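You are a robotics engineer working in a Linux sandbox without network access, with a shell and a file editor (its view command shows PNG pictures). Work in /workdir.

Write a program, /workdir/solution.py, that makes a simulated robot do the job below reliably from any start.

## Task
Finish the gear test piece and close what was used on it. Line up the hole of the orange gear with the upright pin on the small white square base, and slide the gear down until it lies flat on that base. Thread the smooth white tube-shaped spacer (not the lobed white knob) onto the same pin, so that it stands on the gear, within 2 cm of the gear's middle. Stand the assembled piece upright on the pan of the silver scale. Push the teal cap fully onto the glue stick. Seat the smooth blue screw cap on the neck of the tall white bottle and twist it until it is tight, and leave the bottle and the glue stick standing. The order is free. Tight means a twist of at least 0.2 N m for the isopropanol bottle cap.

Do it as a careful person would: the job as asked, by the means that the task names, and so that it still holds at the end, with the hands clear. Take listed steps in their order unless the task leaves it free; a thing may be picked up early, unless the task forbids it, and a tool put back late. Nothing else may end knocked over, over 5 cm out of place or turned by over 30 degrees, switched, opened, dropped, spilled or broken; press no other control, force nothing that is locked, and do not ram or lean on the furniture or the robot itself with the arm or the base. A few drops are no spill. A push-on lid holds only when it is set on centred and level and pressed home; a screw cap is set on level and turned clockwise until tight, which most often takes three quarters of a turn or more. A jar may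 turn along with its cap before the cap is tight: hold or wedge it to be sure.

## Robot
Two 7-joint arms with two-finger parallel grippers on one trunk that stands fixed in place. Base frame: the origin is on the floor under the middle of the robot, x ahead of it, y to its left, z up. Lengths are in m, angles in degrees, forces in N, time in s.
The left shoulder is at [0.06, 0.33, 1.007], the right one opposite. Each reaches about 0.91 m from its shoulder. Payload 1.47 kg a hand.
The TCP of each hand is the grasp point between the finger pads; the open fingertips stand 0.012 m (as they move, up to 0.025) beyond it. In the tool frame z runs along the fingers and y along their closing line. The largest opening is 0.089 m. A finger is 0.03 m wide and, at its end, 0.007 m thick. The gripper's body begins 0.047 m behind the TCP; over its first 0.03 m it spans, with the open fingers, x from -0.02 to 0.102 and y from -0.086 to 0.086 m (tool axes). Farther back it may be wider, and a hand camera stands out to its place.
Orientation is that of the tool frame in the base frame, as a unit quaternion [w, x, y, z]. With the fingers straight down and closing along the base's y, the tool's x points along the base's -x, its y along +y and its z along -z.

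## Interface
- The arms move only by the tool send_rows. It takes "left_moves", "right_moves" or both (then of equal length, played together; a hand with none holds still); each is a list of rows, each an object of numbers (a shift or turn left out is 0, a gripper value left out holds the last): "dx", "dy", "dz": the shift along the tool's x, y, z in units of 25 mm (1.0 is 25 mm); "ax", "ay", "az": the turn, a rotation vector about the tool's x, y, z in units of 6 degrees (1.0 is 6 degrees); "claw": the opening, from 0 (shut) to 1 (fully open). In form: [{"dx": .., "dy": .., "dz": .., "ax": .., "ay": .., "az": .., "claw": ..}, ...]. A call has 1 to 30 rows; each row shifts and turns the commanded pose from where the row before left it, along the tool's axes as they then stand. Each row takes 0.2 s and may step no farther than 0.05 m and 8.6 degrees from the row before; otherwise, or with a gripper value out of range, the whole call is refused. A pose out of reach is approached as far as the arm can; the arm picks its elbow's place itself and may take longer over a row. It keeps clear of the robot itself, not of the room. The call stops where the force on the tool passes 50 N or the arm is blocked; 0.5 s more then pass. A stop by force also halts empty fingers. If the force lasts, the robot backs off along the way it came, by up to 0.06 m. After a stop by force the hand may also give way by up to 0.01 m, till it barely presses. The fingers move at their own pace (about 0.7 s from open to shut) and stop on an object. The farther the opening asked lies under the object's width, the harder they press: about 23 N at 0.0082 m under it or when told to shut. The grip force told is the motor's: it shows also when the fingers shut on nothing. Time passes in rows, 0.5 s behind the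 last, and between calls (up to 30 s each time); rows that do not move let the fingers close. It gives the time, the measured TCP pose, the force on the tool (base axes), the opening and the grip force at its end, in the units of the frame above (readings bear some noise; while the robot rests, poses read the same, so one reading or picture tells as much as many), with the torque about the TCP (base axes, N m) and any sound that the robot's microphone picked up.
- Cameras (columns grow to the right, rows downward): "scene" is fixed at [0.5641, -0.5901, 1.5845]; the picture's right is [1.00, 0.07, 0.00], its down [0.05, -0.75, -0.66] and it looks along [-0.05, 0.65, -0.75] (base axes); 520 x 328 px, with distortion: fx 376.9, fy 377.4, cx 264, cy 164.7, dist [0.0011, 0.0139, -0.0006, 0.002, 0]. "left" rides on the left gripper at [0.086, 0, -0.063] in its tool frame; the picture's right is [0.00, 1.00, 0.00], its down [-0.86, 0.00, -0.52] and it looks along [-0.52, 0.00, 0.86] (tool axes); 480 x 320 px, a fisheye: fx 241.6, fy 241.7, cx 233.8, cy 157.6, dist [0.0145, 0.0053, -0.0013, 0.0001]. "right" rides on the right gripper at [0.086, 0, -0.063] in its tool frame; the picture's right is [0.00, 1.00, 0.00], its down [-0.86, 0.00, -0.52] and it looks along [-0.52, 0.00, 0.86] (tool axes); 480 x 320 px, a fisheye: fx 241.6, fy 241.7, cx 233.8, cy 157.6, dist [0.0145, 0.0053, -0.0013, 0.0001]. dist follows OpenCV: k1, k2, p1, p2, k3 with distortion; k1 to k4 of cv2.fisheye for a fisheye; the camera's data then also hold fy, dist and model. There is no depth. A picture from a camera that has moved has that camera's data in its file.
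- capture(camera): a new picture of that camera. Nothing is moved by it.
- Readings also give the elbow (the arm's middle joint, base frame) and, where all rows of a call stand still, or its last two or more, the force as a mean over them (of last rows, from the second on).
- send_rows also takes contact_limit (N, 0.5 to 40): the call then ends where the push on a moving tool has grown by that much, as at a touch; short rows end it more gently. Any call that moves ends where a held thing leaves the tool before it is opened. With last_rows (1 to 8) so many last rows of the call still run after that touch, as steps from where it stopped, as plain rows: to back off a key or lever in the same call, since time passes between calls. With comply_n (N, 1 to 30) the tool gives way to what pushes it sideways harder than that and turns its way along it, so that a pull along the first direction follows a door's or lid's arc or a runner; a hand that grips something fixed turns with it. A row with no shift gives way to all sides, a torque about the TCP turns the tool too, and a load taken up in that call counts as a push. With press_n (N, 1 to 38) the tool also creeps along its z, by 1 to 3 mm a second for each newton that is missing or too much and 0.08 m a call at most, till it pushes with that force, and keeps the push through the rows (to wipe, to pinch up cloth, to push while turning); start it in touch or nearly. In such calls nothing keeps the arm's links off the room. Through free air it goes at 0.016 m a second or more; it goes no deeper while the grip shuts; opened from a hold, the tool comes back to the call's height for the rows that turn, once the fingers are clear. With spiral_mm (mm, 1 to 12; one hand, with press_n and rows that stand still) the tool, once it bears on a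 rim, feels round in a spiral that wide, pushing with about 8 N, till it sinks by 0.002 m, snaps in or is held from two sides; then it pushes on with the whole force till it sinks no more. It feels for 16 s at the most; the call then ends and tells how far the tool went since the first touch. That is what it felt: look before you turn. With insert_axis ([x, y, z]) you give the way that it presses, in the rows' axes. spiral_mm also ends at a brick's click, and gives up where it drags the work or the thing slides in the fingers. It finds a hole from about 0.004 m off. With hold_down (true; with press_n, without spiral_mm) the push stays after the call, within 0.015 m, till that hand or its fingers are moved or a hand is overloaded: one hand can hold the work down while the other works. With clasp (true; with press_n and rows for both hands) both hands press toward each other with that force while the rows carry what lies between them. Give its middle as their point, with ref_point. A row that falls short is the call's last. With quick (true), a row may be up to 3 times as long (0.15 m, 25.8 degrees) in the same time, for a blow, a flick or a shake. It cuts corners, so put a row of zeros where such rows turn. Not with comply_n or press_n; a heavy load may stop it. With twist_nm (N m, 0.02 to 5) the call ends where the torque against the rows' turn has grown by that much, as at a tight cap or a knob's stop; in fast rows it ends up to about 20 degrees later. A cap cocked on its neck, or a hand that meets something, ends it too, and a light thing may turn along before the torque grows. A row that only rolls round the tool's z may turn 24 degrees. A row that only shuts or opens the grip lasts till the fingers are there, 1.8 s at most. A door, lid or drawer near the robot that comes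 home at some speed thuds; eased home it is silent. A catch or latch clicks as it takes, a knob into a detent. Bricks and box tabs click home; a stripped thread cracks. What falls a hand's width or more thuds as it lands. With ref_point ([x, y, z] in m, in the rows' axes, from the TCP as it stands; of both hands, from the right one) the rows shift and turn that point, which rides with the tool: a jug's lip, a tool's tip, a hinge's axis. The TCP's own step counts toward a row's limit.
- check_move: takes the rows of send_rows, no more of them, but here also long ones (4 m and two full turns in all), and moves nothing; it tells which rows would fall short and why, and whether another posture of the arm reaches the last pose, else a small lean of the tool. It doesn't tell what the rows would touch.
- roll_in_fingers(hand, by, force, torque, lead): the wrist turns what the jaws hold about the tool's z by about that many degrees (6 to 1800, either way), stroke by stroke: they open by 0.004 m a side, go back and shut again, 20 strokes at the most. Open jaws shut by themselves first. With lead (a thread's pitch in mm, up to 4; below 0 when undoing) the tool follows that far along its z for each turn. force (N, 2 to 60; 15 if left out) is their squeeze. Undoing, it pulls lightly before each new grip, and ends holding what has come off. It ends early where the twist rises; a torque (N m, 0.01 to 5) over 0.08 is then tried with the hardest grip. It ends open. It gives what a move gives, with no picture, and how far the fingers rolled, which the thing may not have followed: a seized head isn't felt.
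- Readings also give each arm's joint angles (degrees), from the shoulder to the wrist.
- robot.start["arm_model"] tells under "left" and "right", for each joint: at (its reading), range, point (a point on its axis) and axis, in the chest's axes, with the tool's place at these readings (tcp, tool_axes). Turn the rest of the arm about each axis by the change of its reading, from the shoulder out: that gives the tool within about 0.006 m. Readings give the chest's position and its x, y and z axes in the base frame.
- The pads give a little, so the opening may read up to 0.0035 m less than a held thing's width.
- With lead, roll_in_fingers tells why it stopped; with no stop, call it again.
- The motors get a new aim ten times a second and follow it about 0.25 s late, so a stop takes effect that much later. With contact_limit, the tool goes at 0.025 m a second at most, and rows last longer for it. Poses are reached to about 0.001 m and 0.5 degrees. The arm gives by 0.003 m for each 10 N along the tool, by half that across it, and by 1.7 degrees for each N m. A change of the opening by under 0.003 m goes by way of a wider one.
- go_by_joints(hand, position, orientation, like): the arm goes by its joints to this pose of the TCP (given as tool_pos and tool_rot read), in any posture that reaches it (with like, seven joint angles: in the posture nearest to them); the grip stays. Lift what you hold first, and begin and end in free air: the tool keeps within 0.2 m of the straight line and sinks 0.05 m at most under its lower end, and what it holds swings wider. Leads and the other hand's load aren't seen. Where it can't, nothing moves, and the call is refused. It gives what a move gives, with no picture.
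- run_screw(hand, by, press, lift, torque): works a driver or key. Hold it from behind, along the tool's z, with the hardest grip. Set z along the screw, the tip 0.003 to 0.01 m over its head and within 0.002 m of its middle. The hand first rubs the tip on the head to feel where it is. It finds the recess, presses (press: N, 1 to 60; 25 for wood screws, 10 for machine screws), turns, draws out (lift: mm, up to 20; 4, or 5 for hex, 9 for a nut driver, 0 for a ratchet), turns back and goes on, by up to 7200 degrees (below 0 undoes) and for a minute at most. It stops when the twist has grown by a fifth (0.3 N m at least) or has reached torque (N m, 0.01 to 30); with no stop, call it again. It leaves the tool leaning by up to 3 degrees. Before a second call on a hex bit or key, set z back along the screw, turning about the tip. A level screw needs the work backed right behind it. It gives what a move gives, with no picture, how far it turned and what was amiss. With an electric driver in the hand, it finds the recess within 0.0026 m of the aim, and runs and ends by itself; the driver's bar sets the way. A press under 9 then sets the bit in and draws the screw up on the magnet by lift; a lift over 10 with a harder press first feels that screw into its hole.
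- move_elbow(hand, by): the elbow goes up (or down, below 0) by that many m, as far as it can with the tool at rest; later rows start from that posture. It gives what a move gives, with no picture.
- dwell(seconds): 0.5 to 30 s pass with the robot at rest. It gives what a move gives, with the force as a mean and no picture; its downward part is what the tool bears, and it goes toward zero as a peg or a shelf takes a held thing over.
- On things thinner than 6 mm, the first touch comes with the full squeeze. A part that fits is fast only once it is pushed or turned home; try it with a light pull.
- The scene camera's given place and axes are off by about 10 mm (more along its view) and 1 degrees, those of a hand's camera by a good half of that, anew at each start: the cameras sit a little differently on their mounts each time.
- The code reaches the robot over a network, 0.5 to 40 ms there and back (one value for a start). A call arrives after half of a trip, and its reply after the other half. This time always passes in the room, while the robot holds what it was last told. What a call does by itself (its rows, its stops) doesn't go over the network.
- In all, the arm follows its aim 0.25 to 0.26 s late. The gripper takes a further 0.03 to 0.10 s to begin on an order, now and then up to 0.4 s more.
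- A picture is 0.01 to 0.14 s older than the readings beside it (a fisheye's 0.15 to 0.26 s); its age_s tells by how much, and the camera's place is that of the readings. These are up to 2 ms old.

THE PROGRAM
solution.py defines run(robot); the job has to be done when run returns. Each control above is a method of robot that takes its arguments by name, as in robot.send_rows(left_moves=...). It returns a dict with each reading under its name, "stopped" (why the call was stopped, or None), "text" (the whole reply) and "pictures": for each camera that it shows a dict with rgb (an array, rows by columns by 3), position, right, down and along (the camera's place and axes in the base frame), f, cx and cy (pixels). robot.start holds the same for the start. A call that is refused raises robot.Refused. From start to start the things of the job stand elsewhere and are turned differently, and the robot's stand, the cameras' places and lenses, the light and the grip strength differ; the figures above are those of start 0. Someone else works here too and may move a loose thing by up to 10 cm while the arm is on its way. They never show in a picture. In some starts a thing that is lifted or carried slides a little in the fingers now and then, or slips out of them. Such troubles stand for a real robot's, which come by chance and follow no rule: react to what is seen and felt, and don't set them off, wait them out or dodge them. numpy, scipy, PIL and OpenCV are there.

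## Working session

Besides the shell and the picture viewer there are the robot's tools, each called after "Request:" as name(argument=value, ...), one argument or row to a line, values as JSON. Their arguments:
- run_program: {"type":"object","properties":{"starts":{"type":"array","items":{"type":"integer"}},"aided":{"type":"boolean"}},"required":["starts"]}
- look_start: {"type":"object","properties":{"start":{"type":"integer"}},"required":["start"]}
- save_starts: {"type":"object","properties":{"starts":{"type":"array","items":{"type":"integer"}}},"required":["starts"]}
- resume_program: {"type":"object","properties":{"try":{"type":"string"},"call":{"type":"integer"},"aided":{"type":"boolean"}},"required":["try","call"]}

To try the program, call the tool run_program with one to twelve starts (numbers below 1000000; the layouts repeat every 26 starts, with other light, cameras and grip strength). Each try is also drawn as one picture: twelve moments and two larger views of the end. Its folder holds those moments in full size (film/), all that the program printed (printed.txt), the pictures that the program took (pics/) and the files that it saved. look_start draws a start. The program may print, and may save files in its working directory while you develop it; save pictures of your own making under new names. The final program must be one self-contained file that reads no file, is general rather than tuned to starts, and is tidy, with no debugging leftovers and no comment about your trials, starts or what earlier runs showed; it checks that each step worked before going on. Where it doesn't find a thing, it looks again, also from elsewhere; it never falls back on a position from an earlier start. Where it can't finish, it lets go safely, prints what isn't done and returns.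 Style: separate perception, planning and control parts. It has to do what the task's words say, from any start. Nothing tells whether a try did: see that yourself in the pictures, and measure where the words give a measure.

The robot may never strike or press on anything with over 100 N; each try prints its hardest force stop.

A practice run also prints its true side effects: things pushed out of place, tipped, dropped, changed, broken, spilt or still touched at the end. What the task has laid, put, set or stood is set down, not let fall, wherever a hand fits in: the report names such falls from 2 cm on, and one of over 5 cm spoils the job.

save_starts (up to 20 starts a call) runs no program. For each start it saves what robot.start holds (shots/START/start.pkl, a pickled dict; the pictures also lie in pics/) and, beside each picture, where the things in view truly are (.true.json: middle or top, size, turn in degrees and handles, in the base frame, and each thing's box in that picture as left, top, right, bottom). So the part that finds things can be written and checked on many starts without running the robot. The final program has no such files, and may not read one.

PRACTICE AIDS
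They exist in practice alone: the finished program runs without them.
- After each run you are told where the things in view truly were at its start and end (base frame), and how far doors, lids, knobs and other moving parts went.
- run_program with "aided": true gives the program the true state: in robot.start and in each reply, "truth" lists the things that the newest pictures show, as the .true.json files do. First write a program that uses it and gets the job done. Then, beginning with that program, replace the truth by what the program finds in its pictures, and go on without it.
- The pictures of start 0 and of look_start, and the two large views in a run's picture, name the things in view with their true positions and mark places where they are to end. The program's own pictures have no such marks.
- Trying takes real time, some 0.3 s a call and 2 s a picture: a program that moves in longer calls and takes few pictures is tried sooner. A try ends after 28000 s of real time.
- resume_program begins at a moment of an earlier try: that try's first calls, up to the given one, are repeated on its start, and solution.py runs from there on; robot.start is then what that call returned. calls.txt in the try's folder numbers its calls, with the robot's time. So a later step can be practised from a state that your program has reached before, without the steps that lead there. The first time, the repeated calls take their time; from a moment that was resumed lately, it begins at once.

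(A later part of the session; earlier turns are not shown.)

View /tmp/ends68.png

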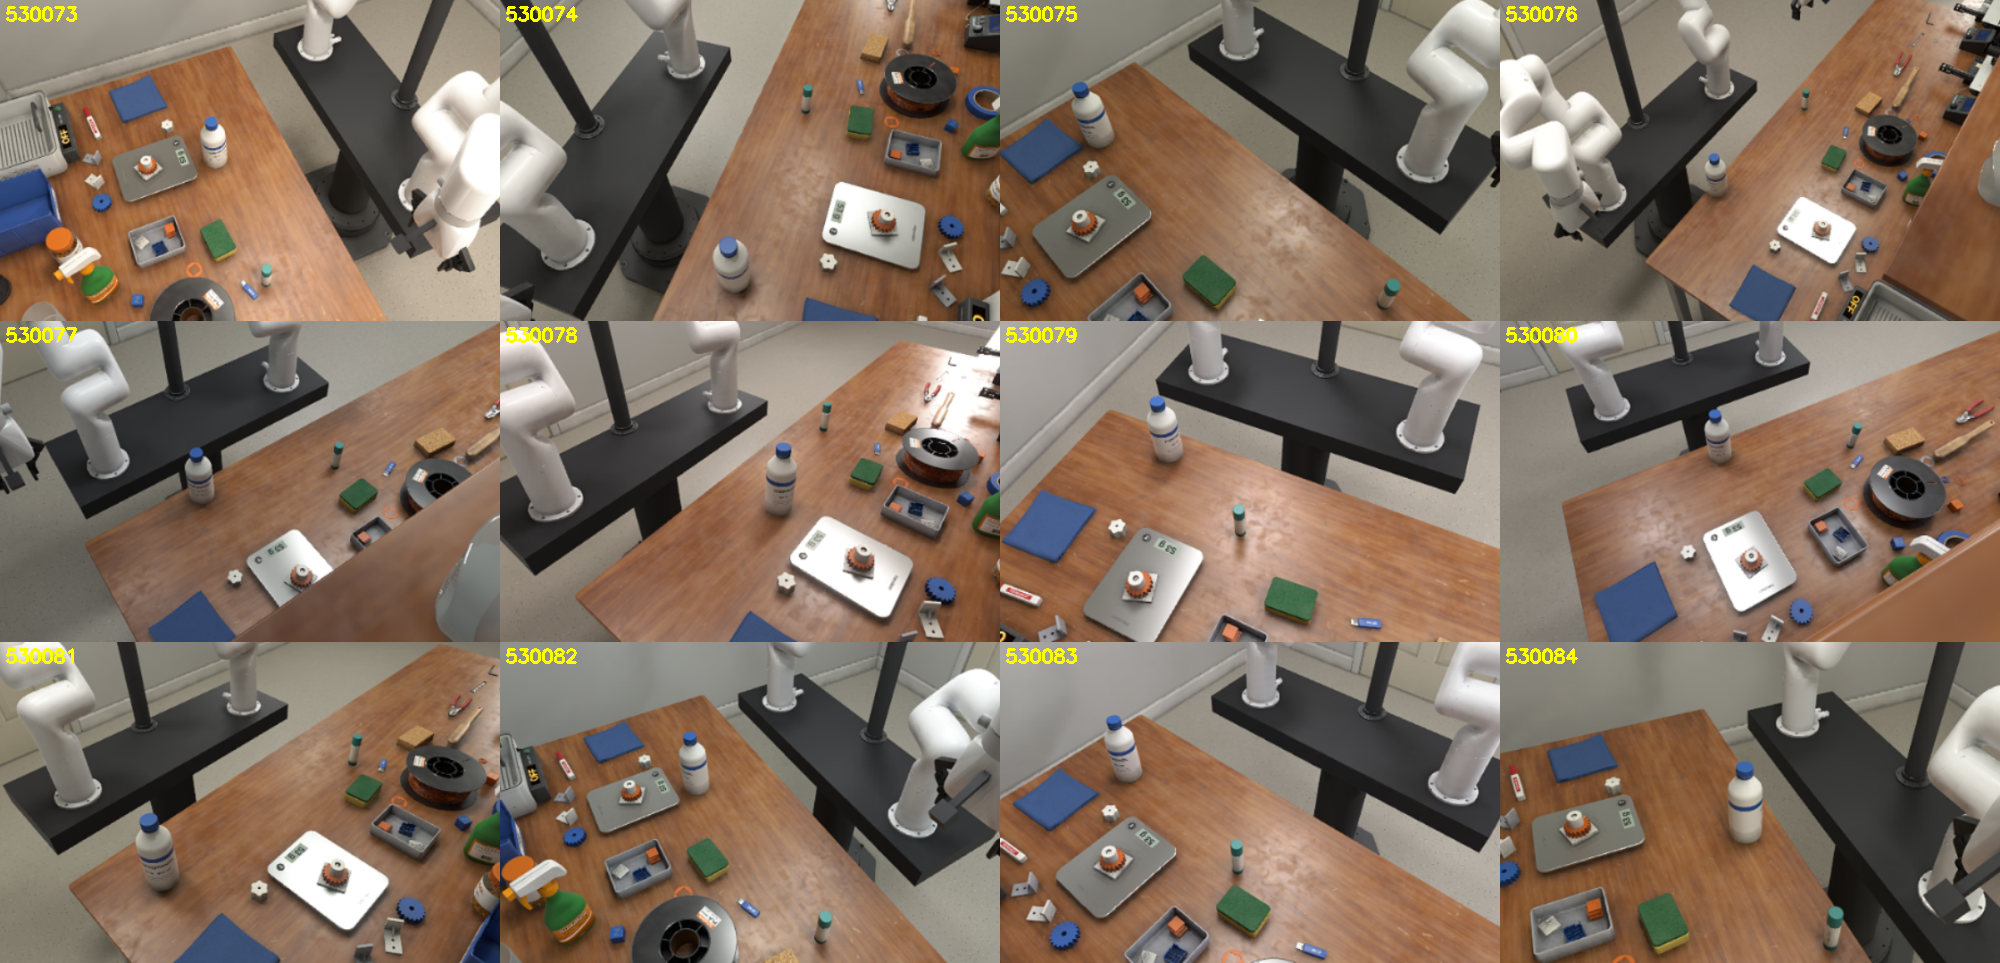

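View /tmp/ends69.png

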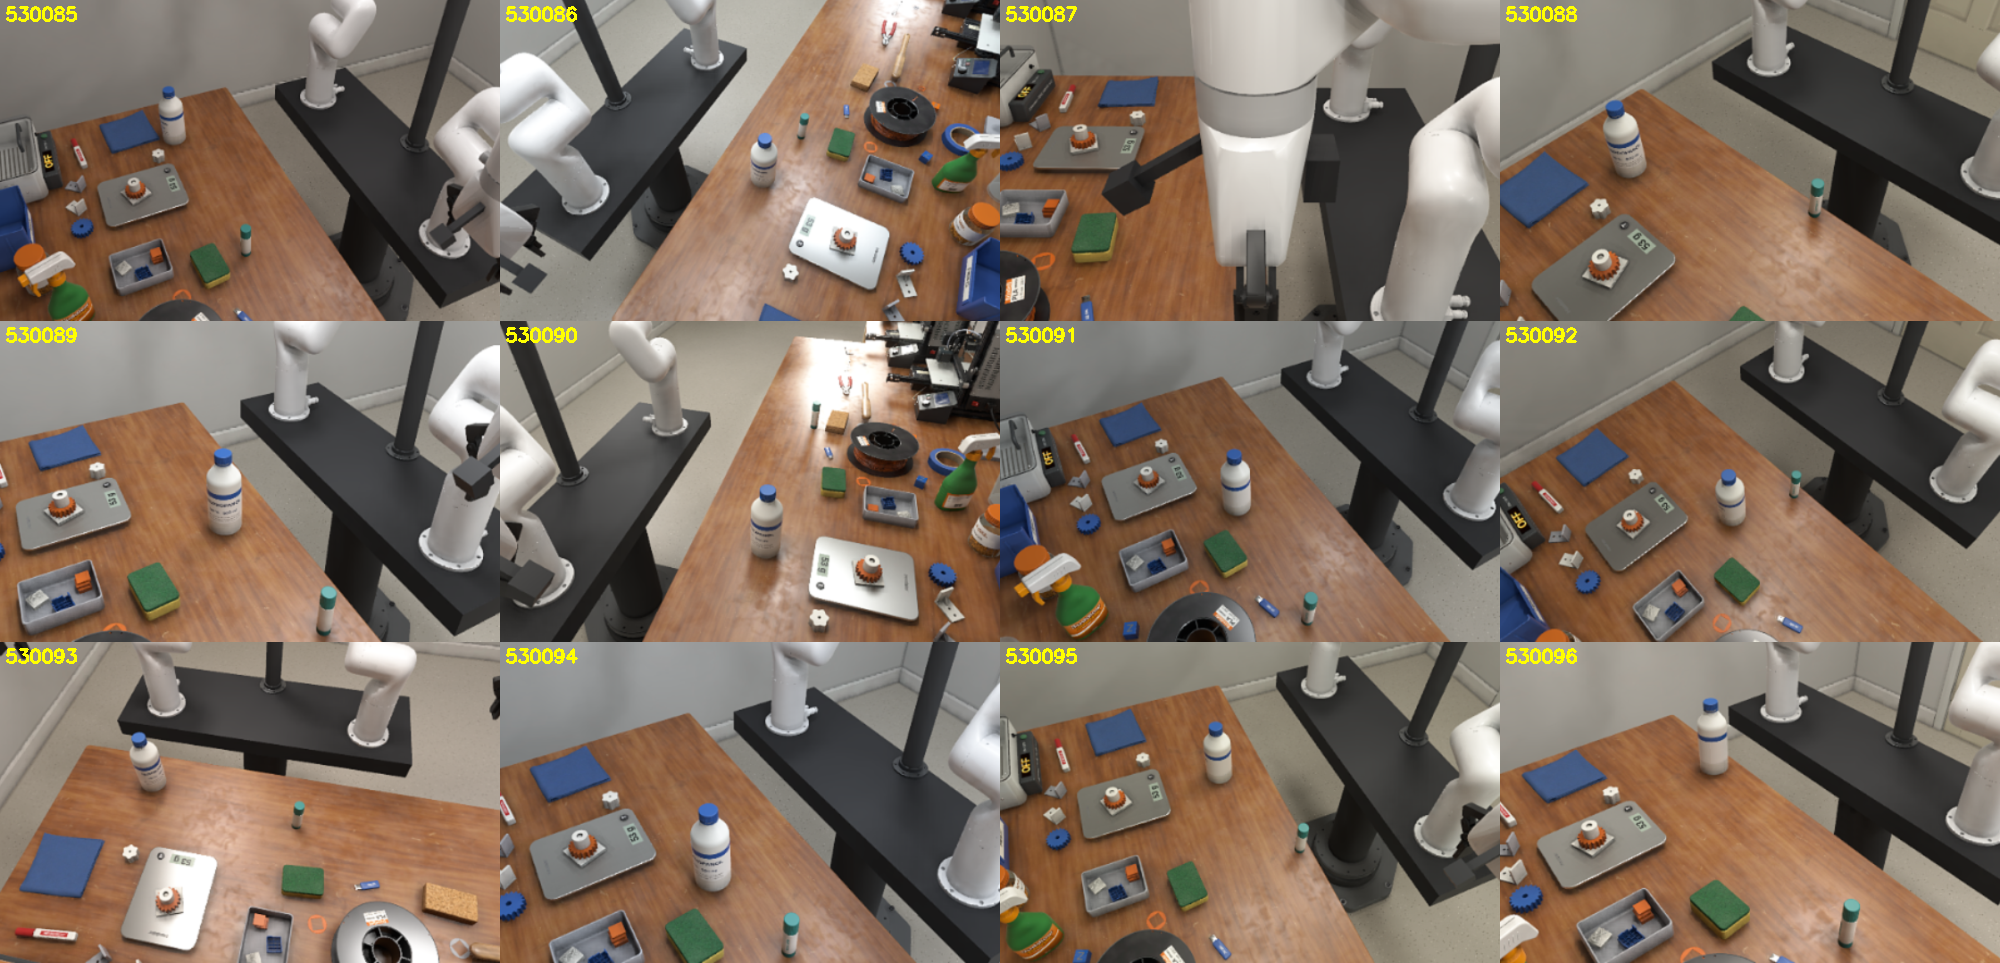

